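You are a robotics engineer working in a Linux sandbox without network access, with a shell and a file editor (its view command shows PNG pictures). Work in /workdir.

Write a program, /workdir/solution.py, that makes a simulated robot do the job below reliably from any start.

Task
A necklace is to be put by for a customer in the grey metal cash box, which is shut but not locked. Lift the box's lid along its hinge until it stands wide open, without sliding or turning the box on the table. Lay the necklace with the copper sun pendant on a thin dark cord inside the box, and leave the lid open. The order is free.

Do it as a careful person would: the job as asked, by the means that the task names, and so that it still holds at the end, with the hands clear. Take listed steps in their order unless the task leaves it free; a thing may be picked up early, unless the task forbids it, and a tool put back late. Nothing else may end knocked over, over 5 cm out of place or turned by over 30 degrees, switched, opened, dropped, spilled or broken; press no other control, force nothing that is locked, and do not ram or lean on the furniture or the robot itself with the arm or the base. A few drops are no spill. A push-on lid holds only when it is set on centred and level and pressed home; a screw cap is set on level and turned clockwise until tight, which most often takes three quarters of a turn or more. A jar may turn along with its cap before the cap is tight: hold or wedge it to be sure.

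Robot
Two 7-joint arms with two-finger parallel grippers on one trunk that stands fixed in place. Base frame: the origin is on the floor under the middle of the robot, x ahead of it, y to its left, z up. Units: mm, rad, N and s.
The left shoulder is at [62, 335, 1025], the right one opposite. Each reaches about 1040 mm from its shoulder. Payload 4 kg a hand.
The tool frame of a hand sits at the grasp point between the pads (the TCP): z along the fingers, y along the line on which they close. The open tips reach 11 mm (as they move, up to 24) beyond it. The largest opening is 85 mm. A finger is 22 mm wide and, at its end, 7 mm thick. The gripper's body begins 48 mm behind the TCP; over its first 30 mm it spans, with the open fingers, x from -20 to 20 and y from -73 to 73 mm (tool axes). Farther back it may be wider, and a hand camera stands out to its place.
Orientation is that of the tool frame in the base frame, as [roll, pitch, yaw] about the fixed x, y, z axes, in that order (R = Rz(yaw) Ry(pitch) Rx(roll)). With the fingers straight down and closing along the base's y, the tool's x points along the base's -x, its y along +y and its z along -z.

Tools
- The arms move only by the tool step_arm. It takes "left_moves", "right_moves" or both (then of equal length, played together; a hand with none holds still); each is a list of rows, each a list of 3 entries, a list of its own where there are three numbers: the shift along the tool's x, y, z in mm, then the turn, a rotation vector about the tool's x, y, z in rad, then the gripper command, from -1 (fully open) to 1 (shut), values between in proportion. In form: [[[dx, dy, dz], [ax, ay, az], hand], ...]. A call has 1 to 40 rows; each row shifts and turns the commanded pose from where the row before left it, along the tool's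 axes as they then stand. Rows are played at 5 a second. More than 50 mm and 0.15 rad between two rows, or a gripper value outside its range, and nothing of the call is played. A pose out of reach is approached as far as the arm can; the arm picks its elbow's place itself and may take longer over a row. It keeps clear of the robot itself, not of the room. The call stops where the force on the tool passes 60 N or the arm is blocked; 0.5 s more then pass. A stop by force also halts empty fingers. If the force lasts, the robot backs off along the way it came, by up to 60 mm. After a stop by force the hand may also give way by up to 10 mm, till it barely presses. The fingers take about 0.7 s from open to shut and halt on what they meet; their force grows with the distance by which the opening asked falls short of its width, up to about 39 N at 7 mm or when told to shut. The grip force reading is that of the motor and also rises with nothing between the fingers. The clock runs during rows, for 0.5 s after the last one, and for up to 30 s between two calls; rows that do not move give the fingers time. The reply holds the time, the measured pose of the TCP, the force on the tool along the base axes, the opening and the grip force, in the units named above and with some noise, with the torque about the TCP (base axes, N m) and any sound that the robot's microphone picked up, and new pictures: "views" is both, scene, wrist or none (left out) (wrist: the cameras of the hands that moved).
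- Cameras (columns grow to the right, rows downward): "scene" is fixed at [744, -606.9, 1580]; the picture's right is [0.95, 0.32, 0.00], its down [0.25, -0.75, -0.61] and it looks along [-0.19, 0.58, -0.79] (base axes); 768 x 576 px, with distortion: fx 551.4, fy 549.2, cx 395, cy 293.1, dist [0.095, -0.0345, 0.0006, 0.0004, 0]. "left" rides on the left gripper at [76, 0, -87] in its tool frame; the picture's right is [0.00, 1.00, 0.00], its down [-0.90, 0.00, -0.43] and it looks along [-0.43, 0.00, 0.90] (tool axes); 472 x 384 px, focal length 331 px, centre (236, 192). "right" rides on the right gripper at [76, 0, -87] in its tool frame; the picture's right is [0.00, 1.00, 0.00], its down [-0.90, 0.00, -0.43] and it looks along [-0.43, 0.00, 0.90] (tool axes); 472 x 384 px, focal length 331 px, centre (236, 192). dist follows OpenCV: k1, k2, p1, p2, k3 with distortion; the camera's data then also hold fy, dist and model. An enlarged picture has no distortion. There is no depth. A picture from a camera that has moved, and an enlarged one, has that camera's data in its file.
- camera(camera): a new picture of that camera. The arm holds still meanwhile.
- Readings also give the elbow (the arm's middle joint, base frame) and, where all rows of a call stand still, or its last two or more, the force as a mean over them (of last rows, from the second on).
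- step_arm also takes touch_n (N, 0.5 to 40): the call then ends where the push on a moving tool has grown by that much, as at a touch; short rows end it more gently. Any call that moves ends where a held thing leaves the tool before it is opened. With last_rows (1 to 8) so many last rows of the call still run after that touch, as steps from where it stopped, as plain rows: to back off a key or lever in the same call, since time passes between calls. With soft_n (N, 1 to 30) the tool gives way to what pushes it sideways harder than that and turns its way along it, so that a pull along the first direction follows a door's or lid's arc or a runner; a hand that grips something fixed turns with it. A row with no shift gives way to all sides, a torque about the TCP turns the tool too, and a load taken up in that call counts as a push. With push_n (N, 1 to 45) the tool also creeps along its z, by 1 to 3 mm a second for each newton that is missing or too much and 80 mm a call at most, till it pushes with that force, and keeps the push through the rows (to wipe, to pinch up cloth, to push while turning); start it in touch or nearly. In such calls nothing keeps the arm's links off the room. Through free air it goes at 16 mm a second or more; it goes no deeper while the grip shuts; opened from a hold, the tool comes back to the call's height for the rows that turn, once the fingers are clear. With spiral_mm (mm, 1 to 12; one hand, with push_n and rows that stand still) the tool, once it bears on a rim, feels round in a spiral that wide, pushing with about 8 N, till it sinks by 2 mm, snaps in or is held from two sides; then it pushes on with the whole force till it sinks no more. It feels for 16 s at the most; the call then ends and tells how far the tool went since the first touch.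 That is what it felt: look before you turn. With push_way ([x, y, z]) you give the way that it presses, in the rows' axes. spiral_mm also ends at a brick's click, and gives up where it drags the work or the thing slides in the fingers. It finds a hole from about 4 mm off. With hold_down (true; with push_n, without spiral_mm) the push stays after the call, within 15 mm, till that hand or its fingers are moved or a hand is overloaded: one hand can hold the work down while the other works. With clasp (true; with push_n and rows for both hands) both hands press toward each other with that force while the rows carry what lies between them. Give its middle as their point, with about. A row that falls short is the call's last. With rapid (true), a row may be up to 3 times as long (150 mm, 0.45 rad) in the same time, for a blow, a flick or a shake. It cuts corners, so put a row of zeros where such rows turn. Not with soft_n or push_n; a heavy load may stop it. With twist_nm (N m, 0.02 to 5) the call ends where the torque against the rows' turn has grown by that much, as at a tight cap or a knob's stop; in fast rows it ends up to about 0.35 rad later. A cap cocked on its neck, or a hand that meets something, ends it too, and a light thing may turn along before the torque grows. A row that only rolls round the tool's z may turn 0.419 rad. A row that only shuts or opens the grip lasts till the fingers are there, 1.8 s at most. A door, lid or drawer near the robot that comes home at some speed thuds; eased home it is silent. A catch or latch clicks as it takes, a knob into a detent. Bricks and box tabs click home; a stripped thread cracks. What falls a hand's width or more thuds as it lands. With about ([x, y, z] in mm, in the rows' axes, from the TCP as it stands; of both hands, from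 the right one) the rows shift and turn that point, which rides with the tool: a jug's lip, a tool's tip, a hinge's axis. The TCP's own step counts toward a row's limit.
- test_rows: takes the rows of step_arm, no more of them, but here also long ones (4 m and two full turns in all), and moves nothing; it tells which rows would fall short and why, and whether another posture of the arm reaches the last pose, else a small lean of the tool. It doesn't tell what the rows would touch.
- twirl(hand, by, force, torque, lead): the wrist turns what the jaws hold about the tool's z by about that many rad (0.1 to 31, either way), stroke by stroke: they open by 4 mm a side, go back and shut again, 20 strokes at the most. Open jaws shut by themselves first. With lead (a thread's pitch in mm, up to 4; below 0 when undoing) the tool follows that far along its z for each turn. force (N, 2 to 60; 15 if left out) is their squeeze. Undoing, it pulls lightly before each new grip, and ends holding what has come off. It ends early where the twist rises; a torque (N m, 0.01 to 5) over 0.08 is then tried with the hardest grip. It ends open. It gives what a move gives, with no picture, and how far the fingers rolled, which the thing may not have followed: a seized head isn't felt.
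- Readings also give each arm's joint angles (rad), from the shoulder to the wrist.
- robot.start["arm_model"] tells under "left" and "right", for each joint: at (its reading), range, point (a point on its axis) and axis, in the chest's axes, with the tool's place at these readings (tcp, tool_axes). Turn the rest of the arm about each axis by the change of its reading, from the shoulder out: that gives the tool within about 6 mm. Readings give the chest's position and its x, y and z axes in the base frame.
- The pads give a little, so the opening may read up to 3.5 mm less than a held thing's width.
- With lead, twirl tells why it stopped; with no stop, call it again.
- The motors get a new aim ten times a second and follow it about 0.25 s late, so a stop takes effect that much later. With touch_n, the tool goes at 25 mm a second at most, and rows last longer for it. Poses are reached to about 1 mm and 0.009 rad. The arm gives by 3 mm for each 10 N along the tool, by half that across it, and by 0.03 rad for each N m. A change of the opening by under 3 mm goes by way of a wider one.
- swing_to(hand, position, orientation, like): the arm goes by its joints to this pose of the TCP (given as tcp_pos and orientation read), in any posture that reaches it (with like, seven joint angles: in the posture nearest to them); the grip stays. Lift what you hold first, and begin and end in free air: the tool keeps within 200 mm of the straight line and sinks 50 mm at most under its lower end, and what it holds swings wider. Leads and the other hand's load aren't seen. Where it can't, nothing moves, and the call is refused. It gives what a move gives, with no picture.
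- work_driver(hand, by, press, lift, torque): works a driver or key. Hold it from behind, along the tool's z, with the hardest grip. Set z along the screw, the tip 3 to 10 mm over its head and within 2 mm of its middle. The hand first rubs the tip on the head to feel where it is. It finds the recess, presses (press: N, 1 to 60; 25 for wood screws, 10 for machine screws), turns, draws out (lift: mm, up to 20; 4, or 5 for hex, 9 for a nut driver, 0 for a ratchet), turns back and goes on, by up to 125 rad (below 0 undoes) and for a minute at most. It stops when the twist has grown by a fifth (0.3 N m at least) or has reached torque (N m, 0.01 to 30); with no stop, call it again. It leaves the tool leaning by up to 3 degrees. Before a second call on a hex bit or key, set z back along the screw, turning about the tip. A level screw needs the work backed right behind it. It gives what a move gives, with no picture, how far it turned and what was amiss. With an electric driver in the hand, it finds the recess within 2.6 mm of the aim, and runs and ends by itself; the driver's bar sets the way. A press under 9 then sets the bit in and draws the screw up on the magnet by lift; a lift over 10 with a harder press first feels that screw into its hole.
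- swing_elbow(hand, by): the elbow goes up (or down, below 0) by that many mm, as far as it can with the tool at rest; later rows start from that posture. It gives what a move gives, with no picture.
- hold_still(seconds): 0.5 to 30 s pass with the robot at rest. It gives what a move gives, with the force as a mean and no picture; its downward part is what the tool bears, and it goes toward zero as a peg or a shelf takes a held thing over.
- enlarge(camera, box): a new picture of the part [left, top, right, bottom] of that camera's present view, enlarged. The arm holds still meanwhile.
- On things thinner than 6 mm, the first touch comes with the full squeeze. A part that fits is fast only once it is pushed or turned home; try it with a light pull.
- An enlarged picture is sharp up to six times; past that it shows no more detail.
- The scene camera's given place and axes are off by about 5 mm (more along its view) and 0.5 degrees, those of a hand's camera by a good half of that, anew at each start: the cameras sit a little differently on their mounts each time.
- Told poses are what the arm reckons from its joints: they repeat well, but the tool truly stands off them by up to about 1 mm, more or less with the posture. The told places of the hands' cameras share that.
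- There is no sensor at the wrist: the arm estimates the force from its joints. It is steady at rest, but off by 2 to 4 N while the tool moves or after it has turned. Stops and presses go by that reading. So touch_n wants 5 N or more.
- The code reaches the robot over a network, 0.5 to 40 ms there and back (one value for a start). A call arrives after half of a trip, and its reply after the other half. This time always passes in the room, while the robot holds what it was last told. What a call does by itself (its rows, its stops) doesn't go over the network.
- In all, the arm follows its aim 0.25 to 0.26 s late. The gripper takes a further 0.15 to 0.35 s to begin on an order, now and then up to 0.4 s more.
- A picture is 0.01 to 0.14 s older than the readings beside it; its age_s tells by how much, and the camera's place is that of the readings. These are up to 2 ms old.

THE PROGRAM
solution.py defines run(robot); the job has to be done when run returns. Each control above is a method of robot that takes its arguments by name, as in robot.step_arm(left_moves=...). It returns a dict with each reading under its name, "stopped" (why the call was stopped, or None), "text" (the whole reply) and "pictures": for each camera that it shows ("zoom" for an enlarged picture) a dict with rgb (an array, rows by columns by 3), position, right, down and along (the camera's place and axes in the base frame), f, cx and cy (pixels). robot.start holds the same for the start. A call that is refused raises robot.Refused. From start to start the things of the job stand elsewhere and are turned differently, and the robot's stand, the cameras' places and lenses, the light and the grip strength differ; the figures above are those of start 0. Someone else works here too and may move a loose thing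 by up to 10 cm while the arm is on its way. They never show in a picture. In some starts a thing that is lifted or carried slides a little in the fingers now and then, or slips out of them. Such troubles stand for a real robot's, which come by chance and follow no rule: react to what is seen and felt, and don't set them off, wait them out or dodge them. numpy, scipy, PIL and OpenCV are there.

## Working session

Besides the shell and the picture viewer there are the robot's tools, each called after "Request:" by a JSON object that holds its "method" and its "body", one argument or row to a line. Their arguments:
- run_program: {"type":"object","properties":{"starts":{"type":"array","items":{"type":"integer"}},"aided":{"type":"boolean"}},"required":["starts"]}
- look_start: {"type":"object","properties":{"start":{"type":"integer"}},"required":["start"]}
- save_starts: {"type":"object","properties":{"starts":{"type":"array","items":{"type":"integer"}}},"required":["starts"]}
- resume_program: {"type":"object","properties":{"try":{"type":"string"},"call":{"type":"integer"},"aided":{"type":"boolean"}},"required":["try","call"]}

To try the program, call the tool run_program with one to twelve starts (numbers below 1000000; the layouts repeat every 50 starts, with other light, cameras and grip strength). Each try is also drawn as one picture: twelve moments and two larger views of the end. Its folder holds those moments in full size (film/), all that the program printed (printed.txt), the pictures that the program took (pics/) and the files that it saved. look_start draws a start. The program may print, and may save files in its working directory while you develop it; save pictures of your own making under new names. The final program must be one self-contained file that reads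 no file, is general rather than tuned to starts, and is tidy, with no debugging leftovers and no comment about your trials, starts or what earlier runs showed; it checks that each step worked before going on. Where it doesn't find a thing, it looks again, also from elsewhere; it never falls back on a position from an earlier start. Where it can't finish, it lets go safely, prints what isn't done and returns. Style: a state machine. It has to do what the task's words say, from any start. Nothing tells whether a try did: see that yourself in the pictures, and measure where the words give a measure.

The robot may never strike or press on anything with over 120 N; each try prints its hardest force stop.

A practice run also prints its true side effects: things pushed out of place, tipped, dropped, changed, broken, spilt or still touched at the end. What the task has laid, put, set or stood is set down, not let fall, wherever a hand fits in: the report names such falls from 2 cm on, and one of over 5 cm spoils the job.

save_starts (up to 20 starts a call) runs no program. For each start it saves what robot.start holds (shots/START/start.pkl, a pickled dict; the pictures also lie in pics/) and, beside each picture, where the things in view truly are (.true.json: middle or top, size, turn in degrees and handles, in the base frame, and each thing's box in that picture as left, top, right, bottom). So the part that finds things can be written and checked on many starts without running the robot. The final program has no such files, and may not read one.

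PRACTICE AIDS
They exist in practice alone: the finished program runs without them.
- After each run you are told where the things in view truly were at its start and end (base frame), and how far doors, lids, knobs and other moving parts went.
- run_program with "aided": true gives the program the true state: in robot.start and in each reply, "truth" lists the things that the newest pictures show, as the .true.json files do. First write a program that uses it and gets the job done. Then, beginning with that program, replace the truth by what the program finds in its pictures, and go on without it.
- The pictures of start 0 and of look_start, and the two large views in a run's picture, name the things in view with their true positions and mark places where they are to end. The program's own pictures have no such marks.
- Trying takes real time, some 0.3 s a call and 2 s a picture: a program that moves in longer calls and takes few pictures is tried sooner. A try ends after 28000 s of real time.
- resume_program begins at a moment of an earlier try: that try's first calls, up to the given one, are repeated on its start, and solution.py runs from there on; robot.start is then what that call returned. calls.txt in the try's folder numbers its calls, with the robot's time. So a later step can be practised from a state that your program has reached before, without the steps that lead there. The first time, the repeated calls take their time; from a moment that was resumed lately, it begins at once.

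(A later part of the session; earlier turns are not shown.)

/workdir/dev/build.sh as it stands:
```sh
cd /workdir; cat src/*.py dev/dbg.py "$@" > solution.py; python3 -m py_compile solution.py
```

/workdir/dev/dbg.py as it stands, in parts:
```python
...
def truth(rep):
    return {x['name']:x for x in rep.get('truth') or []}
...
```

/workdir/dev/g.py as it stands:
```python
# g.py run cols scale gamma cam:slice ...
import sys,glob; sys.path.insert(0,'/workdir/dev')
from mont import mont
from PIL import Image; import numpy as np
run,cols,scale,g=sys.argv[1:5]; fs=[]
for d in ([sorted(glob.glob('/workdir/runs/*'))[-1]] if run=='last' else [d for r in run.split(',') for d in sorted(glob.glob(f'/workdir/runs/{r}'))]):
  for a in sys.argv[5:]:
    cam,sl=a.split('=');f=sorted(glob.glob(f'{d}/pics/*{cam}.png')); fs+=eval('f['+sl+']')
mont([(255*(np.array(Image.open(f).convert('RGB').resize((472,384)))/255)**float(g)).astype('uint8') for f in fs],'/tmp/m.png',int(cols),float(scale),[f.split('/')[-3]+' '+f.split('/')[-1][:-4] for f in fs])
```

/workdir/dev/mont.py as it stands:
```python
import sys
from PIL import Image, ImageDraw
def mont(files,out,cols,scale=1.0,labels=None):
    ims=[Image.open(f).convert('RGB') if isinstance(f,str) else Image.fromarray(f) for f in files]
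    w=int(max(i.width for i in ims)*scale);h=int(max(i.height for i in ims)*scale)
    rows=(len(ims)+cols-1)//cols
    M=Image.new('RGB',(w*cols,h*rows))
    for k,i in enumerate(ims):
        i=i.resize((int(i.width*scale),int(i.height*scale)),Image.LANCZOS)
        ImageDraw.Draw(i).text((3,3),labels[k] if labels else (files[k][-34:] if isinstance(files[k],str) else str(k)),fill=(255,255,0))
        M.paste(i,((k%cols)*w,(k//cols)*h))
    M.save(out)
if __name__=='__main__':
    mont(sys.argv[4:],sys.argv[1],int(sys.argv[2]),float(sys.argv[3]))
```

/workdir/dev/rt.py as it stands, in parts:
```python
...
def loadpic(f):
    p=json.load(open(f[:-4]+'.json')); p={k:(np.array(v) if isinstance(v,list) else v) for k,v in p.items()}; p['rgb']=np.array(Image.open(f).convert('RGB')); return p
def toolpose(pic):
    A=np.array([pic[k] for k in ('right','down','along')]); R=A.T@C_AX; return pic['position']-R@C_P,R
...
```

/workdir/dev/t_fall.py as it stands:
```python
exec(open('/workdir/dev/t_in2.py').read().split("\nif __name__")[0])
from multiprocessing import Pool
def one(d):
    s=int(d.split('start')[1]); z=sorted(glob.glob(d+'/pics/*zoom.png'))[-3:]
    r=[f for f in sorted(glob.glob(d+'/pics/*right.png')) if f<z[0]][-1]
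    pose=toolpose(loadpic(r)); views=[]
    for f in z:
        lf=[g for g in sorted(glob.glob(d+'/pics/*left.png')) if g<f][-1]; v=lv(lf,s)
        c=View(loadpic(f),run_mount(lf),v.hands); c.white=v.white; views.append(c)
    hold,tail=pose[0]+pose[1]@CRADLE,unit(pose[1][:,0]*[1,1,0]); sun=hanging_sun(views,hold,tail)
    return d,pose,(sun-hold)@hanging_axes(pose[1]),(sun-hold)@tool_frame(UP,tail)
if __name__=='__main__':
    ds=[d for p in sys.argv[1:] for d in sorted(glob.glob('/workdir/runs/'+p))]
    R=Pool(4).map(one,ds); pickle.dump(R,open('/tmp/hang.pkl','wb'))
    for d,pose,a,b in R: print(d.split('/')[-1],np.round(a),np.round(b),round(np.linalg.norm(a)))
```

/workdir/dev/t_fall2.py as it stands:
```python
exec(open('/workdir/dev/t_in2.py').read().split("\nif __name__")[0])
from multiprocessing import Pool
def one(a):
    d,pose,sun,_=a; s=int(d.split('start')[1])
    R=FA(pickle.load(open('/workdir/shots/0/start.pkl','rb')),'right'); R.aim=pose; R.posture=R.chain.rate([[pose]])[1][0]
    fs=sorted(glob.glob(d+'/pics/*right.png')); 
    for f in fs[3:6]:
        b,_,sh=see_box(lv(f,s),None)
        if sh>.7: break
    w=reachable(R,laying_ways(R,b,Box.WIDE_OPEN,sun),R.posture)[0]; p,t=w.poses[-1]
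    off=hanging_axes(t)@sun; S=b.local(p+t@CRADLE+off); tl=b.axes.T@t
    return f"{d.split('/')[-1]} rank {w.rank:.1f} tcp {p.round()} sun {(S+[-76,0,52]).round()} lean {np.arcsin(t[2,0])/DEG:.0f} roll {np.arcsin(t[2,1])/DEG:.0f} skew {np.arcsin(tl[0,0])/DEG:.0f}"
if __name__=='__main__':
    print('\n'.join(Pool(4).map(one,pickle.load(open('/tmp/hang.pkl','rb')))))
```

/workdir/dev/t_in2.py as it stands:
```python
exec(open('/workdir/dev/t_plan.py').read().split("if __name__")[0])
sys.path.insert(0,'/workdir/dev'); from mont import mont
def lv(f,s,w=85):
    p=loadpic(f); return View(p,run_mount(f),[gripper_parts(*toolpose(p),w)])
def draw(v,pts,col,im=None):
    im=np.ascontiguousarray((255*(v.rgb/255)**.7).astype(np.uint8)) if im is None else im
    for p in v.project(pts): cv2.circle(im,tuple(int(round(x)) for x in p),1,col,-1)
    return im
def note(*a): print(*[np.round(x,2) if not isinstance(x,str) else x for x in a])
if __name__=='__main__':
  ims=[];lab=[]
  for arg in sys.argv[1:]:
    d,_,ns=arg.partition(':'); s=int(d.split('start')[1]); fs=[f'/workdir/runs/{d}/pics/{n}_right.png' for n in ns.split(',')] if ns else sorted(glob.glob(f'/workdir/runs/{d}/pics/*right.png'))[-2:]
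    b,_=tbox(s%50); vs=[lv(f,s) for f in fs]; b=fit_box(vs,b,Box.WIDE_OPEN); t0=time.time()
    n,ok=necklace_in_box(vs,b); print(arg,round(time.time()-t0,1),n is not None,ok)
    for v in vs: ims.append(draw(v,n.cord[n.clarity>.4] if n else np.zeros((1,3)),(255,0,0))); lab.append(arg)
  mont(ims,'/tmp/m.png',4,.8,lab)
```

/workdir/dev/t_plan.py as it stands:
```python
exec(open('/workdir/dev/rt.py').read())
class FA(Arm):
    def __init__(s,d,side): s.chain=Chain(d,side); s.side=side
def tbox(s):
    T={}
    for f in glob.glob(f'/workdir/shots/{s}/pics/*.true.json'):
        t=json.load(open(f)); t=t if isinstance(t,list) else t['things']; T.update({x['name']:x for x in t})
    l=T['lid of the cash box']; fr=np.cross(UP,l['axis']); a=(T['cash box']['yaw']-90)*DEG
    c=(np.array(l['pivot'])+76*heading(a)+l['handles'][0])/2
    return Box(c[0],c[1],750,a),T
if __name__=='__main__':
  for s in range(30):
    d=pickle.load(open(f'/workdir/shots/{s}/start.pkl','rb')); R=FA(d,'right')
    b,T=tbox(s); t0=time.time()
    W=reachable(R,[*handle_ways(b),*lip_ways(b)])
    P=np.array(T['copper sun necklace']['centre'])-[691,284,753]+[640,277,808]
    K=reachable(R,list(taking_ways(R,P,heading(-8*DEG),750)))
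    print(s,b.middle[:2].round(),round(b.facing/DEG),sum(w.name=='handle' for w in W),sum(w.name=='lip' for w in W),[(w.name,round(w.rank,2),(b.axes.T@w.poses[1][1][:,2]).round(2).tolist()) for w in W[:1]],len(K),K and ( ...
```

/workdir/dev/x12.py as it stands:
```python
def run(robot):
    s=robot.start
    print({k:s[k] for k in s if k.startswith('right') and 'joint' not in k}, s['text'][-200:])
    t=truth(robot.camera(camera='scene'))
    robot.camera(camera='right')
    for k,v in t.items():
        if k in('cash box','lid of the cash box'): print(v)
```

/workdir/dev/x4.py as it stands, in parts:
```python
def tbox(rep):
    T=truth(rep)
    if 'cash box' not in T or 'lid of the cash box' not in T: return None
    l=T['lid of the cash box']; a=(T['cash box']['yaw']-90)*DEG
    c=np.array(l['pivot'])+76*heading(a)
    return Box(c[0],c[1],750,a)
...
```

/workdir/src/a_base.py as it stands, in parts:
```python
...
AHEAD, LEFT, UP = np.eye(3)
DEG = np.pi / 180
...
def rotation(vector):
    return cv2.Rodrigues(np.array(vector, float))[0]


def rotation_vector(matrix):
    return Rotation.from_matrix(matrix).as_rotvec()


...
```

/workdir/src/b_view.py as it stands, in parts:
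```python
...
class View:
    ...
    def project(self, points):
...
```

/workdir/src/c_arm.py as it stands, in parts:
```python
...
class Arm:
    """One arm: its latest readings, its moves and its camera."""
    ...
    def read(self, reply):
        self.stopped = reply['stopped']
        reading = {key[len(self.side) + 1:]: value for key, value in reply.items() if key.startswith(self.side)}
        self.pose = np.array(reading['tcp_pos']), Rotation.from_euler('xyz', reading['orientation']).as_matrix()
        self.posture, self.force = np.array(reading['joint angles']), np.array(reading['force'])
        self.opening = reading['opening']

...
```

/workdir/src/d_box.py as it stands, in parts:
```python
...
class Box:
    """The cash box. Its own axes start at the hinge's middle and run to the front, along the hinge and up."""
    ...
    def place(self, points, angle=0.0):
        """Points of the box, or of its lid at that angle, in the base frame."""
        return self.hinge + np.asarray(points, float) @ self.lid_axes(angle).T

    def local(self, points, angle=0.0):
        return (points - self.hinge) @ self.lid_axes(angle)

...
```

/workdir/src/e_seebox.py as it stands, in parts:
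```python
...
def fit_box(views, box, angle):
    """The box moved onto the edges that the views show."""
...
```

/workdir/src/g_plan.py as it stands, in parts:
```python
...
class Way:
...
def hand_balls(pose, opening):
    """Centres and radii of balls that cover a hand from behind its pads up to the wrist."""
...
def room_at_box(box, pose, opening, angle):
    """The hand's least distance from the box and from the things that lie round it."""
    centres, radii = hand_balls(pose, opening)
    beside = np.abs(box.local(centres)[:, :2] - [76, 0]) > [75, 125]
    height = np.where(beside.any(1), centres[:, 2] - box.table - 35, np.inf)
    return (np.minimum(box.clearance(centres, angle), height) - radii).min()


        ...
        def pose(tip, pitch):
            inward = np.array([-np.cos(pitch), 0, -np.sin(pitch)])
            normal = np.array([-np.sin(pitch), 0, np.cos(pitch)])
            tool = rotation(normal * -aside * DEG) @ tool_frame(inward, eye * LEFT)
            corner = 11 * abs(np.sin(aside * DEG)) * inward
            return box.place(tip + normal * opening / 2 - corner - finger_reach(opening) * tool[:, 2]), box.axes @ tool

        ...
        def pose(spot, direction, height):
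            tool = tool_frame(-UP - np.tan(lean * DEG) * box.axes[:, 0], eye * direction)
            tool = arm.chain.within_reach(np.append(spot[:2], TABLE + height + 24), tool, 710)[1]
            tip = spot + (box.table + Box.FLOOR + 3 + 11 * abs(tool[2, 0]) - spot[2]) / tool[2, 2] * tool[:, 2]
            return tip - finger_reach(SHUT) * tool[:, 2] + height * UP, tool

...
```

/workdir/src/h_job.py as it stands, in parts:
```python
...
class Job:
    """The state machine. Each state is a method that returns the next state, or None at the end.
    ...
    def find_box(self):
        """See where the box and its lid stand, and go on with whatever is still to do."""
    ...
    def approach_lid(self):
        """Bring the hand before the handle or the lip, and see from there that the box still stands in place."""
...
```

```bash
cd /workdir; cat > dev/x17.py <<'E'
_att=Arm.attempt; LOG=[False]
def attempt(self,poses,*a,**k):
    ok=_att(self,poses,*a,**k)
    if LOG[0] and self.side=='right':
        B=LOG[0]; t=truth(self.robot.camera(camera='scene')); l=t.get('lid of the cash box',{}); c=t.get('cash box',{}).get('centre')
        h=(np.array(l['handles'][0])-self.pose[0])@self.pose[1] if l else 0
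        print('e',(self.pose[0]-poses[-1][0])@B.axes,'r',rotation_vector(self.pose[1]@poses[-1][1].T)@B.axes*100,'keep' if self.aim is not self.pose else 'RESET','f',self.force@B.axes,'w',self.opening,'lid',l.get('now'),'h',h,c and c[:2])
    return ok
Arm.attempt=attempt
def run(robot):
    job=Job(robot); job.find_box(); st=job.approach_lid(); LOG[0]=job.box
    print(st.__name__,'start e',(job.right.pose[0]-job.right.aim[0])@job.box.axes); st()
E
sh dev/build.sh dev/x17.py
```

```text
(no output)
```

Request:
{"method": "run_program", "body": {
  "starts": [700437,700383,700219],
  "aided": true
}}

```text
start 700437: the program ran to its end; ended at 35 s after 28 calls; force stops 0; side effects: none; picture: runs/092_start700437/film.png
truly, at the start (base frame, mm): lid of the cash box middle [689.0, -390.0, 828.0], turned to -0.0 degrees (shut 0.0, open 100.0); copper sun necklace middle [741.0, 234.0, 753.0], turned -90.0 degrees; cash box middle [692.0, -392.0, 777.0], turned 65.0 degrees; turquoise shell pendant middle [630.0, 32.0, 757.0], turned -90.0 degrees; malachite sun pendant middle [635.0, -22.0, 758.0], turned -90.0 degrees; lapis sun pendant middle [635.0, -77.0, 758.0], turned -90.0 degrees; drop charm middle [627.0, 63.0, 756.0], turned -90.0 degrees; dolphin charm middle [636.0, 53.0, 756.0], turned -90.0 degrees; green stone pendant middle [631.0, 85.0, 759.0], turned -90.0 degrees; linen liner middle [652.0, -52.0, 754.0], turned -90.0 degrees; shell charm middle [652.0, 48.0, 756.0], turned -90.0 degrees; linen liner middle [652.0, 50.0, 753.0], turned -90.0 degrees; cash box key middle [756.0, -414.0, 785.0], turned to 90.0 degrees (shut 0.0, open 90.0); seahorse charm middle [659.0, 58.0, 758.0], turned -90.0 degrees; copper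 sun charm middle [666.0, 36.0, 758.0], turned -90.0 degrees; fish bead middle [676.0, 12.0, 757.0], turned -90.0 degrees
truly, at the end (base frame, mm): lid of the cash box middle [584.0, -344.0, 878.0], turned to 100.0 degrees (shut 0.0, open 100.0); copper sun necklace middle [741.0, 234.0, 753.0], turned -90.0 degrees; open cash box top [686.0, -390.0, 753.0], turned 65.0 degrees; cash box middle [690.0, -392.0, 777.0], turned 65.0 degrees; cash box key middle [754.0, -413.0, 785.0], turned to 90.0 degrees (shut 0.0, open 90.0); rose quartz earring middle [693.0, 355.0, 754.0], turned -90.0 degrees; wire heart earring middle [683.0, 303.0, 752.0], turned -90.0 degrees; large hoop earring middle [742.0, 337.0, 751.0], turned -90.0 degrees; large hoop earring middle [740.0, 313.0, 751.0], turned -90.0 degrees; wire heart earring middle [684.0, 268.0, 753.0], turned -90.0 degrees; rose quartz earring middle [686.0, 409.0, 754.0], turned -90.0 degrees; fluted hoop earring middle [636.0, 360.0, 751.0], turned -90.0 degrees; beaded ring earring middle [633.0, 305.0, 752.0], turned -90.0 degrees; oval hoop earring middle [738.0, 278.0, 752.0], turned -90.0 degrees; thick hoop earring middle [769.0, 330.0, 752.0], turned -90.0 degrees; beaded ring earring middle [634.0, 278.0, 752.0], turned -90.0 degrees
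truly, parts that move: lid of the cash box turns from 0 (shut) to 100 (open) degrees: -0 at the start, -0 to 100 on the way, 100 at the end; cash box key turns from 0 (shut) to 90 (open) degrees: 90 at the start, 90 to 90 on the way, 90 at the end
lift_handle start e [-0.2 -0.2  0.1]
e [-0.3 -0.1 -1.1] r [0.4 0.  0.4] keep f [1.  3.1 2. ] w 26.4 lid -0.0 h [-0.3 -0.8 19.2] [692.0, -392.0]
e [ 0.5 -0.4 -0.8] r [ 0.4 -0.1  0.2] keep f [2.1 0.9 1.4] w 8.1 lid -0.0 h [-0.3  0.  19.6] [692.0, -392.0]
e [ 0.4 -0.9 -1.3] r [-0.  -0.4 -0.3] keep f [ 2.7  1.5 -5.3] w 8.1 lid 35.4 h [ 1.   0.4 21.4] [691.0, -392.0]
e [1.6 1.4 1.4] r [ 0.2 -0.8 -0.1] keep f [4.4 2.4 0.2] w 14.9 lid 31.7 h [ 6.9 -2.8 23.7] [691.0, -392.0]
e [-0.8  0.1 -0.6] r [ 0.1  0.3 -0.1] keep f [3.2 1.5 2.4] w 14.3 lid 100.0 h [ 0.7  7.3 62.8] [690.0, -392.0]

start 700383: the program ran to its end; ended at 35 s after 27 calls; force stops 0; side effects: none; picture: runs/092_start700383/film.png
truly, at the start (base frame, mm): lid of the cash box middle [722.0, -267.0, 828.0], turned to -0.0 degrees (shut 0.0, open 100.0); copper sun necklace middle [791.0, 334.0, 753.0], turned -90.0 degrees; cash box middle [725.0, -267.0, 777.0], turned 87.0 degrees; turquoise shell pendant middle [680.0, 132.0, 757.0], turned -90.0 degrees; malachite sun pendant middle [685.0, 78.0, 758.0], turned -90.0 degrees; drop charm middle [677.0, 163.0, 756.0], turned -90.0 degrees; lapis sun pendant middle [685.0, 23.0, 758.0], turned -90.0 degrees; dolphin charm middle [686.0, 153.0, 756.0], turned -90.0 degrees; green stone pendant middle [681.0, 185.0, 759.0], turned -90.0 degrees; linen liner middle [702.0, 48.0, 754.0], turned -90.0 degrees; shell charm middle [702.0, 148.0, 756.0], turned -90.0 degrees; linen liner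 middle [702.0, 150.0, 753.0], turned -90.0 degrees; seahorse charm middle [709.0, 158.0, 758.0], turned -90.0 degrees; copper sun charm middle [716.0, 135.0, 758.0], turned -90.0 degrees; fish bead middle [726.0, 112.0, 757.0], turned -90.0 degrees; garnet sun pendant middle [725.0, 50.0, 758.0], turned -90.0 degrees
truly, at the end (base frame, mm): lid of the cash box middle [608.0, -261.0, 878.0], turned to 100.0 degrees (shut 0.0, open 100.0); copper sun necklace middle [791.0, 334.0, 753.0], turned -90.0 degrees; open cash box top [719.0, -267.0, 753.0], turned 87.0 degrees; cash box middle [723.0, -267.0, 777.0], turned 87.0 degrees; cash box key middle [791.0, -264.0, 785.0], turned to 90.0 degrees (shut 0.0, open 90.0); beaded ring earring middle [684.0, 378.0, 752.0], turned -90.0 degrees; wire heart earring middle [734.0, 368.0, 753.0], turned -90.0 degrees; copper bangle middle [697.0, 250.0, 756.0], turned -90.0 degrees; beaded ring earring middle [683.0, 405.0, 752.0], turned -90.0 degrees; linen liner middle [702.0, 252.0, 754.0], turned -90.0 degrees; wide plain copper ring middle [777.0, 251.0, 765.0], turned -90.0 degrees; wire heart earring middle [733.0, 403.0, 752.0], turned -90.0 degrees; jasper copper ring middle [790.0, 275.0, 757.0], turned -90.0 degrees; oval hoop earring middle [791.0, 359.0, 752.0], turned -90.0 degrees; oval hoop earring middle [788.0, 378.0, 752.0], turned -90.0 degrees; amethyst copper ring middle [797.0, 248.0, 757.0], turned -90.0 degrees
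truly, parts that move: lid of the cash box turns from 0 (shut) to 100 (open) degrees: -0 at the start, -0 to 100 on the way, 100 at the end; cash box key turns from 0 (shut) to 90 (open) degrees: 90 at the start, 90 to 90 on the way, 90 at the end
lift_handle start e [-0.6  0.4  0.1]
e [-0.3 -0.3 -1.7] r [-0.   0.2  0. ] keep f [-0.4 -1.5  1.1] w 25.9 lid -0.0 h [ 0.   0.3 11.1] [725.0, -267.0]
e [-0.1 -0.2 -0.5] r [-0.  0.  0.] keep f [ 2.1 -3.7  1. ] w 7.8 lid -0.0 h [-0.1  0.1 12.3] [725.0, -267.0]
e [-0.6  0.1 -0.3] r [ 0.2  0.2 -0.2] keep f [-0.5 -1.4 -6.8] w 8.1 lid 35.7 h [-0.7 -0.  15.3] [724.0, -267.0]
e [ 0.8 -0.   1.2] r [ 0.2 -0.4 -0.3] keep f [ 3.9 -1.1  1.1] w 15.5 lid 31.4 h [-0.3  3.5 19.8] [724.0, -267.0]
e [-0.3 -0.4  0.4] r [0.2 0.4 0. ] keep f [-0.2 -2.7  1.7] w 15.5 lid 100.0 h [-0.5 -8.  56.4] [723.0, -267.0]

start 700219: the program ran to its end; ended at 41 s after 24 calls; force stops 0; side effects: none; picture: runs/092_start700219/film.png
truly, at the start (base frame, mm): lid of the cash box middle [624.0, -358.0, 828.0], turned to -0.0 degrees (shut 0.0, open 100.0); copper sun necklace middle [691.0, 284.0, 753.0], turned -90.0 degrees; cash box middle [620.0, -358.0, 777.0], turned -93.0 degrees; cash box key middle [553.0, -361.0, 785.0], turned to 90.0 degrees (shut 0.0, open 90.0); lapis sun pendant middle [585.0, -27.0, 758.0], turned -90.0 degrees; malachite sun pendant middle [585.0, 28.0, 758.0], turned -90.0 degrees; turquoise shell pendant middle [580.0, 82.0, 757.0], turned -90.0 degrees; linen liner middle [602.0, -2.0, 754.0], turned -90.0 degrees; drop charm middle [577.0, 113.0, 756.0], turned -90.0 degrees; dolphin charm middle [586.0, 103.0, 756.0], turned -90.0 degrees; green stone pendant middle [581.0, 135.0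, 759.0], turned -90.0 degrees; shell charm middle [602.0, 98.0, 756.0], turned -90.0 degrees; garnet sun pendant middle [625.0, 0.0, 758.0], turned -90.0 degrees; linen liner middle [602.0, 100.0, 753.0], turned -90.0 degrees; fish bead middle [626.0, 62.0, 757.0], turned -90.0 degrees; copper sun charm middle [616.0, 86.0, 758.0], turned -90.0 degrees
truly, at the end (base frame, mm): lid of the cash box middle [737.0, -365.0, 878.0], turned to 100.0 degrees (shut 0.0, open 100.0); copper sun necklace middle [691.0, 284.0, 753.0], turned -90.0 degrees; open cash box top [626.0, -358.0, 753.0], turned -93.0 degrees; cash box middle [621.0, -358.0, 777.0], turned -93.0 degrees; cash box key middle [554.0, -361.0, 785.0], turned to 90.0 degrees (shut 0.0, open 90.0); turquoise wrapped pendant middle [822.0, -372.0, 754.0], turned -90.0 degrees; water jug middle [910.0, -435.0, 822.0], turned 110.0 degrees; garnet wrapped pendant middle [826.0, -491.0, 754.0], turned -90.0 degrees; oval hoop earring middle [688.0, 328.0, 752.0], turned -90.0 degrees; rose quartz wrapped pendant middle [820.0, -520.0, 754.0], turned -90.0 degrees; jewellery brush middle [840.0, -290.0, 767.0], turned -90.0 degrees; oval hoop earring middle [691.0, 309.0, 752.0], turned -90.0 degrees; large hoop earring middle [690.0, 363.0, 751.0], turned -90.0 degrees; oblong hoop earring middle [723.0, 329.0, 751.0], turned -90.0 degrees; oblong hoop earring middle [726.0, 314.0, 751.0], turned -90.0 degrees; thick hoop earring middle [726.0, 360.0, 752.0], turned -90.0 degrees
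truly, parts that move: lid of the cash box turns from 0 (shut) to 100 (open) degrees: -0 at the start, -0 to 100 on the way, 100 at the end; cash box key turns from 0 (shut) to 90 (open) degrees: 90 at the start, 90 to 90 on the way, 90 at the end
lift_lip start e [-0.3 -0.6 -0.4]
e [-0.1 -0.3 -0.5] r [-0.3 -0.4  0.7] keep f [0.9 1.4 0.4] w 60.5 lid -0.0 h [-16.5  60.1  80.9] [620.0, -358.0]
e [ 0.5 -0.7 -0.6] r [0.4 0.  0.8] keep f [ 1.   0.6 -2.5] w 60.8 lid 7.2 h [-14.9  39.6  78.2] [620.0, -358.0]
e [ 0.2 -2.1  0.2] r [0.4 0.4 0.4] RESET f [ 1.6 -0.7  0.2] w 60.5 lid 100.0 h [-28.4 -39.  151.6] [621.0, -358.0]
```

```bash
cd /workdir; sed -i 's/job.find_box(); st=/job.find_box(); job.visits[job.approach_lid]=1; st=/' dev/x17.py; sed -i 's/print(st.__name__,/print(st.__name__,job.box.values,/' dev/x17.py; sh dev/build.sh dev/x17.py
```

```text
(no output)
```

Request:
{"method": "run_program", "body": {
  "starts": [700437,700383,700219],
  "aided": true
}}

```text
start 700437: the program ran to its end; ended at 41 s after 28 calls; force stops 0; side effects: none; picture: runs/093_start700437/film.png
truly, at the start (base frame, mm): lid of the cash box middle [689.0, -390.0, 828.0], turned to -0.0 degrees (shut 0.0, open 100.0); copper sun necklace middle [741.0, 234.0, 753.0], turned -90.0 degrees; cash box middle [692.0, -392.0, 777.0], turned 65.0 degrees; turquoise shell pendant middle [630.0, 32.0, 757.0], turned -90.0 degrees; malachite sun pendant middle [635.0, -22.0, 758.0], turned -90.0 degrees; lapis sun pendant middle [635.0, -77.0, 758.0], turned -90.0 degrees; drop charm middle [627.0, 63.0, 756.0], turned -90.0 degrees; dolphin charm middle [636.0, 53.0, 756.0], turned -90.0 degrees; green stone pendant middle [631.0, 85.0, 759.0], turned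 -90.0 degrees; linen liner middle [652.0, -52.0, 754.0], turned -90.0 degrees; shell charm middle [652.0, 48.0, 756.0], turned -90.0 degrees; linen liner middle [652.0, 50.0, 753.0], turned -90.0 degrees; cash box key middle [756.0, -414.0, 785.0], turned to 90.0 degrees (shut 0.0, open 90.0); seahorse charm middle [659.0, 58.0, 758.0], turned -90.0 degrees; copper sun charm middle [666.0, 36.0, 758.0], turned -90.0 degrees; fish bead middle [676.0, 12.0, 757.0], turned -90.0 degrees
truly, at the end (base frame, mm): lid of the cash box middle [585.0, -343.0, 878.0], turned to 100.0 degrees (shut 0.0, open 100.0); copper sun necklace middle [741.0, 234.0, 753.0], turned -90.0 degrees; open cash box top [686.0, -389.0, 753.0], turned 65.0 degrees; cash box middle [690.0, -391.0, 777.0], turned 65.0 degrees; cash box key middle [754.0, -413.0, 785.0], turned to 90.0 degrees (shut 0.0, open 90.0); lapis sun pendant middle [635.0, -77.0, 758.0], turned -90.0 degrees; rose quartz earring middle [693.0, 355.0, 754.0], turned -90.0 degrees; wire heart earring middle [683.0, 303.0, 752.0], turned -90.0 degrees; large hoop earring middle [742.0, 337.0, 751.0], turned -90.0 degrees; large hoop earring middle [740.0, 313.0, 751.0], turned -90.0 degrees; wire heart earring middle [684.0, 268.0, 753.0], turned -90.0 degrees; fluted hoop earring middle [636.0, 360.0, 751.0], turned -90.0 degrees; rose quartz earring middle [686.0, 409.0, 754.0], turned -90.0 degrees; beaded ring earring middle [633.0, 305.0, 752.0], turned -90.0 degrees; oval hoop earring middle [738.0, 278.0, 752.0], turned -90.0 degrees; thick hoop earring middle [769.0, 330.0, 752.0], turned -90.0 degrees
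truly, parts that move: lid of the cash box turns from 0 (shut) to 100 (open) degrees: -0 at the start, -0 to 100 on the way, 100 at the end; cash box key turns from 0 (shut) to 90 (open) degrees: 90 at the start, 90 to 90 on the way, 90 at the end
lift_handle [ 687.5 -389.5  751.     5.9] start e [-0.4  0.3  0.7]
e [-0.3  0.5  0.5] r [ 0.2  0.1 -0.1] keep f [-0.3  2.1  0.4] w 26.4 lid -0.0 h [ 0.3 -0.9 17.3] [692.0, -392.0]
e [0.1 0.6 0.4] r [ 0.2 -0.2 -0. ] keep f [-1.   1.4 -1.2] w 8.1 lid -0.0 h [ 0.4 -0.5 17.2] [692.0, -392.0]
e [0.7 0.3 0.2] r [0.2 0.3 0. ] keep f [-1.3 -3.  -8.6] w 8.1 lid 35.4 h [-0.4  0.3 19.5] [691.0, -392.0]
e [2.  0.6 3.2] r [ 0.5 -0.7  0. ] keep f [ 4.4 -2.5  1.9] w 15.2 lid 31.2 h [-1.  -3.9 25.6] [691.0, -392.0]
e [0.1 0.  1.5] r [0.2 0.6 0.4] keep f [-0.2 -1.   0.4] w 14.9 lid 100.0 h [ 0.8  9.7 60.6] [690.0, -391.0]

start 700383: the program ran to its end; ended at 34 s after 27 calls; force stops 0; side effects: none; picture: runs/093_start700383/film.png
truly, at the start (base frame, mm): lid of the cash box middle [722.0, -267.0, 828.0], turned to -0.0 degrees (shut 0.0, open 100.0); copper sun necklace middle [791.0, 334.0, 753.0], turned -90.0 degrees; cash box middle [725.0, -267.0, 777.0], turned 87.0 degrees; turquoise shell pendant middle [680.0, 132.0, 757.0], turned -90.0 degrees; malachite sun pendant middle [685.0, 78.0, 758.0], turned -90.0 degrees; drop charm middle [677.0, 163.0, 756.0], turned -90.0 degrees; lapis sun pendant middle [685.0, 23.0, 758.0], turned -90.0 degrees; dolphin charm middle [686.0, 153.0, 756.0], turned -90.0 degrees; green stone pendant middle [681.0, 185.0, 759.0], turned -90.0 degrees; linen liner middle [702.0, 48.0, 754.0], turned -90.0 degrees; shell charm middle [702.0, 148.0, 756.0],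 turned -90.0 degrees; linen liner middle [702.0, 150.0, 753.0], turned -90.0 degrees; seahorse charm middle [709.0, 158.0, 758.0], turned -90.0 degrees; copper sun charm middle [716.0, 135.0, 758.0], turned -90.0 degrees; fish bead middle [726.0, 112.0, 757.0], turned -90.0 degrees; garnet sun pendant middle [725.0, 50.0, 758.0], turned -90.0 degrees
truly, at the end (base frame, mm): lid of the cash box middle [607.0, -263.0, 878.0], turned to 100.0 degrees (shut 0.0, open 100.0); copper sun necklace middle [791.0, 334.0, 753.0], turned -90.0 degrees; open cash box top [719.0, -268.0, 753.0], turned 87.0 degrees; cash box middle [723.0, -269.0, 777.0], turned 87.0 degrees; cash box key middle [791.0, -265.0, 785.0], turned to 90.0 degrees (shut 0.0, open 90.0); beaded ring earring middle [684.0, 378.0, 752.0], turned -90.0 degrees; wire heart earring middle [734.0, 368.0, 753.0], turned -90.0 degrees; copper bangle middle [697.0, 250.0, 756.0], turned -90.0 degrees; beaded ring earring middle [683.0, 405.0, 752.0], turned -90.0 degrees; linen liner middle [702.0, 252.0, 754.0], turned -90.0 degrees; wide plain copper ring middle [777.0, 251.0, 765.0], turned -90.0 degrees; wire heart earring middle [733.0, 403.0, 752.0], turned -90.0 degrees; jasper copper ring middle [790.0, 275.0, 757.0], turned -90.0 degrees; oval hoop earring middle [791.0, 359.0, 752.0], turned -90.0 degrees; oval hoop earring middle [788.0, 378.0, 752.0], turned -90.0 degrees; amethyst copper ring middle [797.0, 248.0, 757.0], turned -90.0 degrees
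truly, parts that move: lid of the cash box turns from 0 (shut) to 100 (open) degrees: -0 at the start, -0 to 100 on the way, 100 at the end; cash box key turns from 0 (shut) to 90 (open) degrees: 90 at the start, 90 to 90 on the way, 90 at the end
lift_handle [ 722.1 -266.5  751.     6.2] start e [ 0.1  0.2 -0.4]
e [-0.6  0.  -0.9] r [-0.1  0.4 -0.1] keep f [ 1.2  0.3 -1.2] w 25.9 lid -0.0 h [ 0.4  0.4 19.1] [725.0, -267.0]
e [-0.6  0.  -0.9] r [-0.1  0.4 -0.1] keep f [ 1.2 -0.4  0.3] w 8.1 lid -0.0 h [ 0.4  0.4 19.1] [726.0, -267.0]
e [ 0.2 -0.9  0. ] r [-0.1  0.3 -0.1] keep f [-0.5 -1.  -6.4] w 8.1 lid 35.3 h [ 2.5  0.9 20.8] [724.0, -268.0]
e [0.7 0.8 2.2] r [ 0.4 -0.3  0.1] keep f [4.4 0.6 1.3] w 14.8 lid 31.3 h [ 8.  -3.5 24.2] [724.0, -268.0]
e [-1.8 -0.7 -0.1] r [-0.5  0.2  0.4] RESET f [-1.5  0.9 -0.9] w 14.4 lid 100.0 h [ 0.9  8.1 62.4] [723.0, -269.0]

start 700219: the program ran to its end; ended at 41 s after 24 calls; force stops 0; side effects: none; picture: runs/093_start700219/film.png
truly, at the start (base frame, mm): lid of the cash box middle [624.0, -358.0, 828.0], turned to -0.0 degrees (shut 0.0, open 100.0); copper sun necklace middle [691.0, 284.0, 753.0], turned -90.0 degrees; cash box middle [620.0, -358.0, 777.0], turned -93.0 degrees; cash box key middle [553.0, -361.0, 785.0], turned to 90.0 degrees (shut 0.0, open 90.0); lapis sun pendant middle [585.0, -27.0, 758.0], turned -90.0 degrees; malachite sun pendant middle [585.0, 28.0, 758.0], turned -90.0 degrees; turquoise shell pendant middle [580.0, 82.0, 757.0], turned -90.0 degrees; linen liner middle [602.0, -2.0, 754.0], turned -90.0 degrees; drop charm middle [577.0, 113.0, 756.0], turned -90.0 degrees; dolphin charm middle [586.0, 103.0, 756.0], turned -90.0 degrees; green stone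 pendant middle [581.0, 135.0, 759.0], turned -90.0 degrees; shell charm middle [602.0, 98.0, 756.0], turned -90.0 degrees; garnet sun pendant middle [625.0, 0.0, 758.0], turned -90.0 degrees; linen liner middle [602.0, 100.0, 753.0], turned -90.0 degrees; fish bead middle [626.0, 62.0, 757.0], turned -90.0 degrees; copper sun charm middle [616.0, 86.0, 758.0], turned -90.0 degrees
truly, at the end (base frame, mm): lid of the cash box middle [737.0, -365.0, 878.0], turned to 100.0 degrees (shut 0.0, open 100.0); copper sun necklace middle [691.0, 284.0, 753.0], turned -90.0 degrees; open cash box top [625.0, -358.0, 753.0], turned -93.0 degrees; cash box middle [621.0, -358.0, 777.0], turned -93.0 degrees; cash box key middle [553.0, -361.0, 785.0], turned to 90.0 degrees (shut 0.0, open 90.0); turquoise wrapped pendant middle [822.0, -372.0, 754.0], turned -90.0 degrees; water jug middle [910.0, -435.0, 822.0], turned 110.0 degrees; garnet wrapped pendant middle [826.0, -491.0, 754.0], turned -90.0 degrees; rose quartz wrapped pendant middle [820.0, -520.0, 754.0], turned -90.0 degrees; jewellery brush middle [840.0, -290.0, 767.0], turned -90.0 degrees; oval hoop earring middle [688.0, 328.0, 752.0], turned -90.0 degrees; oval hoop earring middle [691.0, 309.0, 752.0], turned -90.0 degrees; large hoop earring middle [690.0, 363.0, 751.0], turned -90.0 degrees; oblong hoop earring middle [723.0, 329.0, 751.0], turned -90.0 degrees; oblong hoop earring middle [726.0, 314.0, 751.0], turned -90.0 degrees; thick hoop earring middle [726.0, 360.0, 752.0], turned -90.0 degrees
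truly, parts that move: lid of the cash box turns from 0 (shut) to 100 (open) degrees: -0 at the start, -0 to 100 on the way, 100 at the end; cash box key turns from 0 (shut) to 90 (open) degrees: 90 at the start, 90 to 90 on the way, 90 at the end
lift_lip [ 622.8 -358.2  750.5    3.1] start e [-0.2  0.  -0.4]
e [-0.1 -0.5 -0.6] r [-0.4 -0.3  0.4] keep f [0.3 1.5 0.3] w 60.5 lid -0.0 h [-34.8  60.6  74.8] [620.0, -358.0]
e [ 0.9 -0.2 -0.1] r [-0.3 -0.7  0.7] keep f [ 2.2  0.7 -1.3] w 60.8 lid 7.0 h [-32.7  40.4  73.1] [620.0, -358.0]
e [ 0.1 -0.3 -0.4] r [-0.1 -0.1  0.1] keep f [ 0.6 -1.   0.1] w 60.5 lid 100.0 h [-50.3 -38.2 141.7] [621.0, -358.0]
```

```bash
cd /workdir; python3 dev/g.py '088_start700219' 3 0.9 0.6 right=-8:-2; tail -26 runs/088_start700219/calls.txt | tr '\n' ';'; python3 dev/t_fall.py '088*' '081*' | cut -c1-80; python3 dev/t_fall2.py
```

```text
64 108.7 s enlarge;65 109.6 s step_arm;66 116.5 s swing_to;67 117.3 s step_arm;68 118.2 s step_arm;69 123.3 s step_arm;70 128.8 s step_arm;71 128.9 s camera;72 130.4 s step_arm;73 130.5 s camera;74 132.1 s step_arm;75 132.2 s camera;76 133.9 s step_arm;77 134.0 s camera;78 138.9 s step_arm;79 138.9 s camera;80 142.3 s step_arm;81 143.0 s step_arm;82 143.1 s test_rows;83 145.4 s step_arm;84 146.2 s step_arm;85 146.2 s camera;86 147.6 s step_arm;87 147.7 s camera;88 148.9 s step_arm;89 148.9 s camera;088_start700001 [ -26.   -3. -104.] [-93.   3. -55.] 108
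088_start700056 [ -15.    3. -106.] [-98.  -3. -45.] 107
088_start700110 [ -10.    0. -103.] [-95.  -0. -40.] 103
088_start700164 [  -2.    2. -112.] [-105.   -2.  -40.] 112
088_start700219 [ -19.   -0. -102.] [-92.   0. -48.] 104
088_start700274 [  -4.    3. -108.] [-102.   -3.  -35.] 108
088_start700328 [  -5.    5. -106.] [-100.   -5.  -35.] 106
088_start700383 [  -5.    5. -111.] [-105.   -5.  -38.] 112
088_start700437 [ -12.   -0. -108.] [-100.    0.  -42.] 109
088_start700492 [ -12.    2. -106.] [-98.  -2. -42.] 106
088_start700546 [  -9.   10. -108.] [-100.  -10.  -42.] 109
088_start700598 [ -45.    5. -102.] [-85.  -5. -72.] 112
081_start230035 [  -9.   -2. -111.] [-103.    2.  -42.] 111
081_start42 [ -12.   -0. -108.] [-100.    0.  -42.] 109
081_start48 [  -6.    5. -111.] [-105.   -5.  -38.] 112
081_start630042 [ -12.    0. -106.] [-97.  -0. -42.] 106
081_start640048 [  -7.   -2. -107.] [-100.    2.  -38.] 107
081_start650000 [  -8.    0. -104.] [-98.  -0. -38.] 104
081_start660004 [ -20.   -3. -108.] [-97.   3. -50.] 110
081_start670011 [ -26.    3. -104.] [-92.  -3. -55.] 108
081_start680012 [  -5.    3. -109.] [-100.   -3.  -42.] 109
081_start690023 [  -9.   -0. -113.] [-102.    0.  -48.] 113
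088_start700001 rank 0.1 tcp [ 627. -304.  782.] sun [  39. -101.  -11.] lean 16 roll 0 skew -22
088_start700056 rank 0.7 tcp [ 710. -310.  782.] sun [ -20. -101.  -14.] lean 24 roll 0 skew 15
088_start700110 rank 0.0 tcp [ 686. -282.  782.] sun [  39. -101.   -8.] lean 24 roll 0 skew -19
088_start700164 rank -0.8 tcp [ 745. -463.  783.] sun [ 39. 101. -18.] lean 32 roll 0 skew -19
088_start700219 rank 0.2 tcp [ 616. -373.  782.] sun [ 39. 101. -16.] lean 24 roll 0 skew -19
088_start700274 rank -0.4 tcp [ 677. -285.  784.] sun [-20. 101. -18.] lean 32 roll 0 skew 11
088_start700328 rank 0.1 tcp [ 707. -270.  783.] sun [  39. -101.  -17.] lean 32 roll -0 skew -15
088_start700383 rank 0.5 tcp [ 726. -273.  782.] sun [ -20. -101.  -20.] lean 32 roll 0 skew 15
088_start700437 rank 0.4 tcp [ 691. -397.  782.] sun [ -20. -101.  -12.] lean 24 roll 0 skew 14
088_start700492 rank 0.0 tcp [ 671. -382.  782.] sun [  39. -101.  -11.] lean 24 roll 0 skew -18
088_start700546 rank 0.6 tcp [ 748. -393.  783.] sun [-20. 101. -22.] lean 32 roll 0 skew 7
088_start700598 rank 0.5 tcp [ 672. -264.  781.] sun [ -39. -101.  -16.] lean 8 roll 0 skew 24
081_start230035 rank -0.4 tcp [ 738. -414.  782.] sun [  39. -101.  -10.] lean 24 roll 0 skew -20
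081_start42 rank 0.0 tcp [ 673. -378.  782.] sun [  39. -101.  -12.] lean 24 roll 0 skew -19
081_start48 rank 0.7 tcp [ 680. -259.  783.] sun [ -20. -101.  -21.] lean 32 roll -0 skew 15
081_start630042 rank 0.0 tcp [ 673. -379.  782.] sun [  39. -101.  -11.] lean 24 roll -0 skew -19
081_start640048 rank 0.7 tcp [ 677. -265.  783.] sun [ -20. -101.  -20.] lean 32 roll 0 skew 11
081_start650000 rank 0.7 tcp [ 668. -249.  780.] sun [ -20. -101.   -7.] lean 24 roll 0 skew 14
081_start660004 rank 0.1 tcp [ 646. -352.  783.] sun [ -20. -101.  -19.] lean 24 roll -0 skew 12
081_start670011 rank 0.7 tcp [ 611. -428.  781.] sun [ -20. -101.  -11.] lean 16 roll 0 skew 16
081_start680012 rank -0.7 tcp [ 739. -253.  783.] sun [  39. -101.  -19.] lean 32 roll -0 skew -16
081_start690023 rank 0.6 tcp [ 772. -337.  782.] sun [-20. 101. -24.] lean 32 roll 0 skew 13
```

View /tmp/m.png

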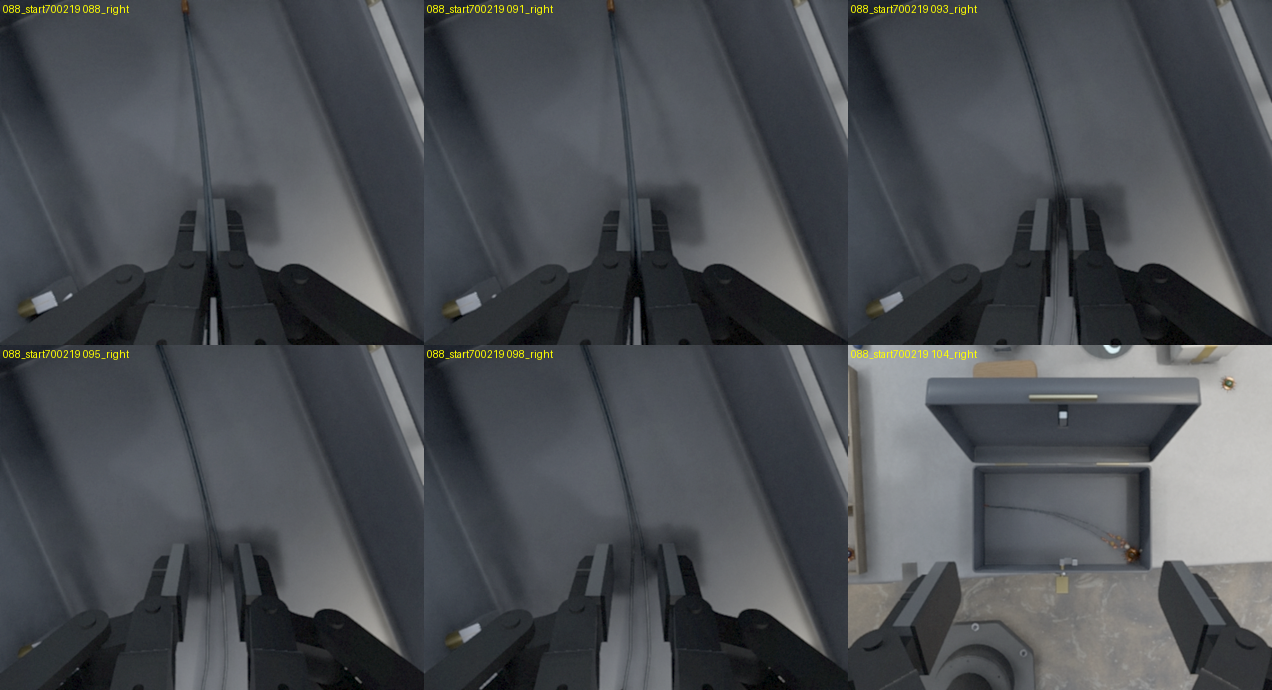

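```bash
cd /workdir; cat > dev/t_lock.py <<'E'
exec(open('/workdir/dev/t_in2.py').read().split("\nif __name__=='__main__':\n  ims")[0])
lo,hi=eval(sys.argv[1]); ims=[]
for d,ns in (('088_start700383',(112,125)),('088_start700437',(118,)),('088_start700219',(88,107)),('088_start700110',(None,))):
    fs=sorted(glob.glob(f'/workdir/runs/{d}/pics/*right.png')); b=tbox(int(d.split('start')[1])%50)[0]
    be=fit_box([lv(f,0) for f in fs[-3:]],b,Box.WIDE_OPEN)
    for n in ns:
        v=lv(f'/workdir/runs/{d}/pics/{n:03d}_right.png' if n else fs[-5],0); B=b if n==88 else be
        C=np.array(list(itertools.product(*zip(lo,hi)))); P=v.project(B.place(C)); c=P.mean(0); r=max(30,np.ptp(P,axis=0).max()*.8); k=200/r
        im=cv2.warpAffine((255*(v.rgb/255)**.6).astype(np.uint8),np.array([[k,0,200-k*c[0]],[0,k,200-k*c[1]]]),(400,400),flags=cv2.INTER_CUBIC); Q=((P-c)*k+200).round().astype(int)
        for i in range(8):
            for j in (1,2,4):
                if not i&j: cv2.line(im,tuple(map(int,Q[i])),tuple(map(int,Q[i|j])),(255,0,0) if i&1 else (0,255,0),1)
        ims.append(im)
mont(ims,'/tmp/m.png',3,.8,['']*len(ims))
E
python3 dev/t_lock.py "((132,-5,-26),(150,22,-12))"
```

```text
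(no output)
```

View /tmp/m.png

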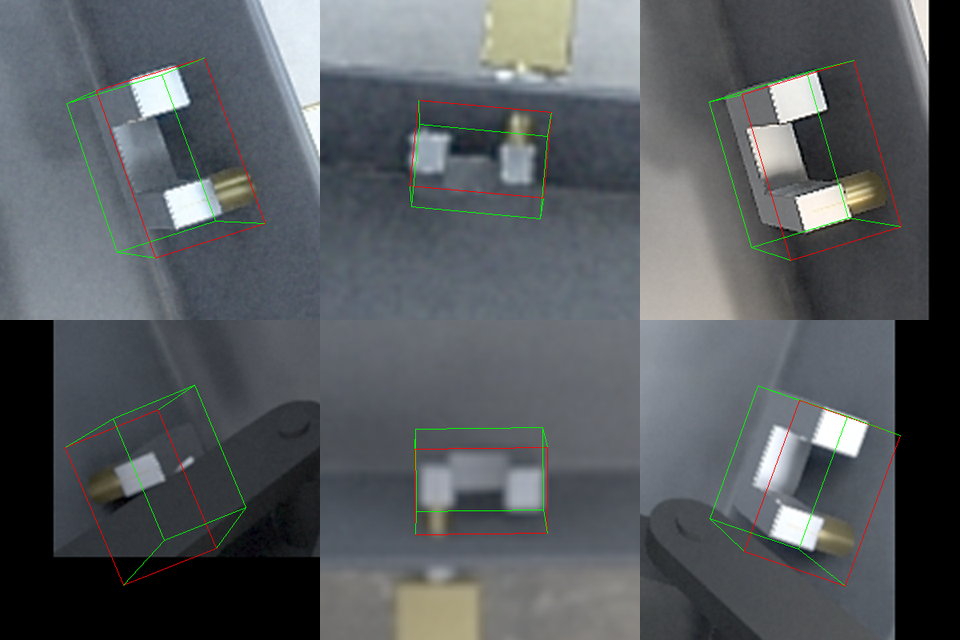

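```bash
cd /workdir; cat > dev/t_room.py <<'E'
exec(open('/workdir/dev/t_in2.py').read().split("\nif __name__=='__main__':\n  ims")[0])
def lock(b,pose,w):
    c,r=hand_balls(pose,w); l=b.local(c); return (np.linalg.norm(np.maximum(np.maximum(np.array((133,-5,-26))-l,l-(151,22,-13)),0),axis=1)-r).min()
for d in sorted(glob.glob('/workdir/runs/088*')):
    fs=sorted(glob.glob(f'{d}/pics/*right.png')); b=tbox(int(d.split('start')[1])%50)[0]; p,t=toolpose(loadpic(fs[-5]))
    P=[(p+4*UP*(a!=0),t@rotation(UP*a*DEG)) for a in (-32,-18,0,18,32)]
    print(d[-6:],b.local(p).round(),[round(room_at_box(b,q,20,Box.WIDE_OPEN)) for q in P],[round(lock(b,q,20)) for q in P])
E
python3 dev/t_room.py; sh dev/build.sh dev/x12.py
```

```text
700001 [ 77. -13. -25.] [12, 22, 19, 17, 16] [29, 25, 16, 18, 21]
700056 [ 78. -10. -24.] [10, 9, 11, 19, 19] [26, 26, 27, 32, 37]
700110 [ 78. -13. -24.] [19, 25, 16, 14, 14] [27, 23, 15, 20, 24]
700164 [ 74.   6. -20.] [10, 15, 18, 29, 23] [8, 12, 15, 27, 32]
700219 [ 81.  13. -26.] [9, 10, 13, 22, 22] [9, 9, 11, 20, 24]
700274 [ 76.   8. -21.] [9, 13, 16, 27, 24] [9, 10, 13, 25, 30]
700328 [ 76. -12. -24.] [22, 25, 15, 11, 7] [28, 23, 15, 19, 23]
700383 [ 78.  -5. -24.] [6, 5, 7, 16, 11] [27, 27, 27, 32, 35]
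700437 [ 76.  -7. -25.] [7, 5, 8, 16, 14] [28, 28, 28, 33, 37]
700492 [ 82.  -7. -26.] [23, 21, 12, 9, 9] [22, 19, 11, 14, 17]
700546 [ 79.   8. -26.] [24, 18, 11, 11, 14] [25, 21, 15, 22, 24]
700598 [ 70.  -9. -26.] [5, 5, 9, 19, 14] [28, 29, 33, 39, 44]
```

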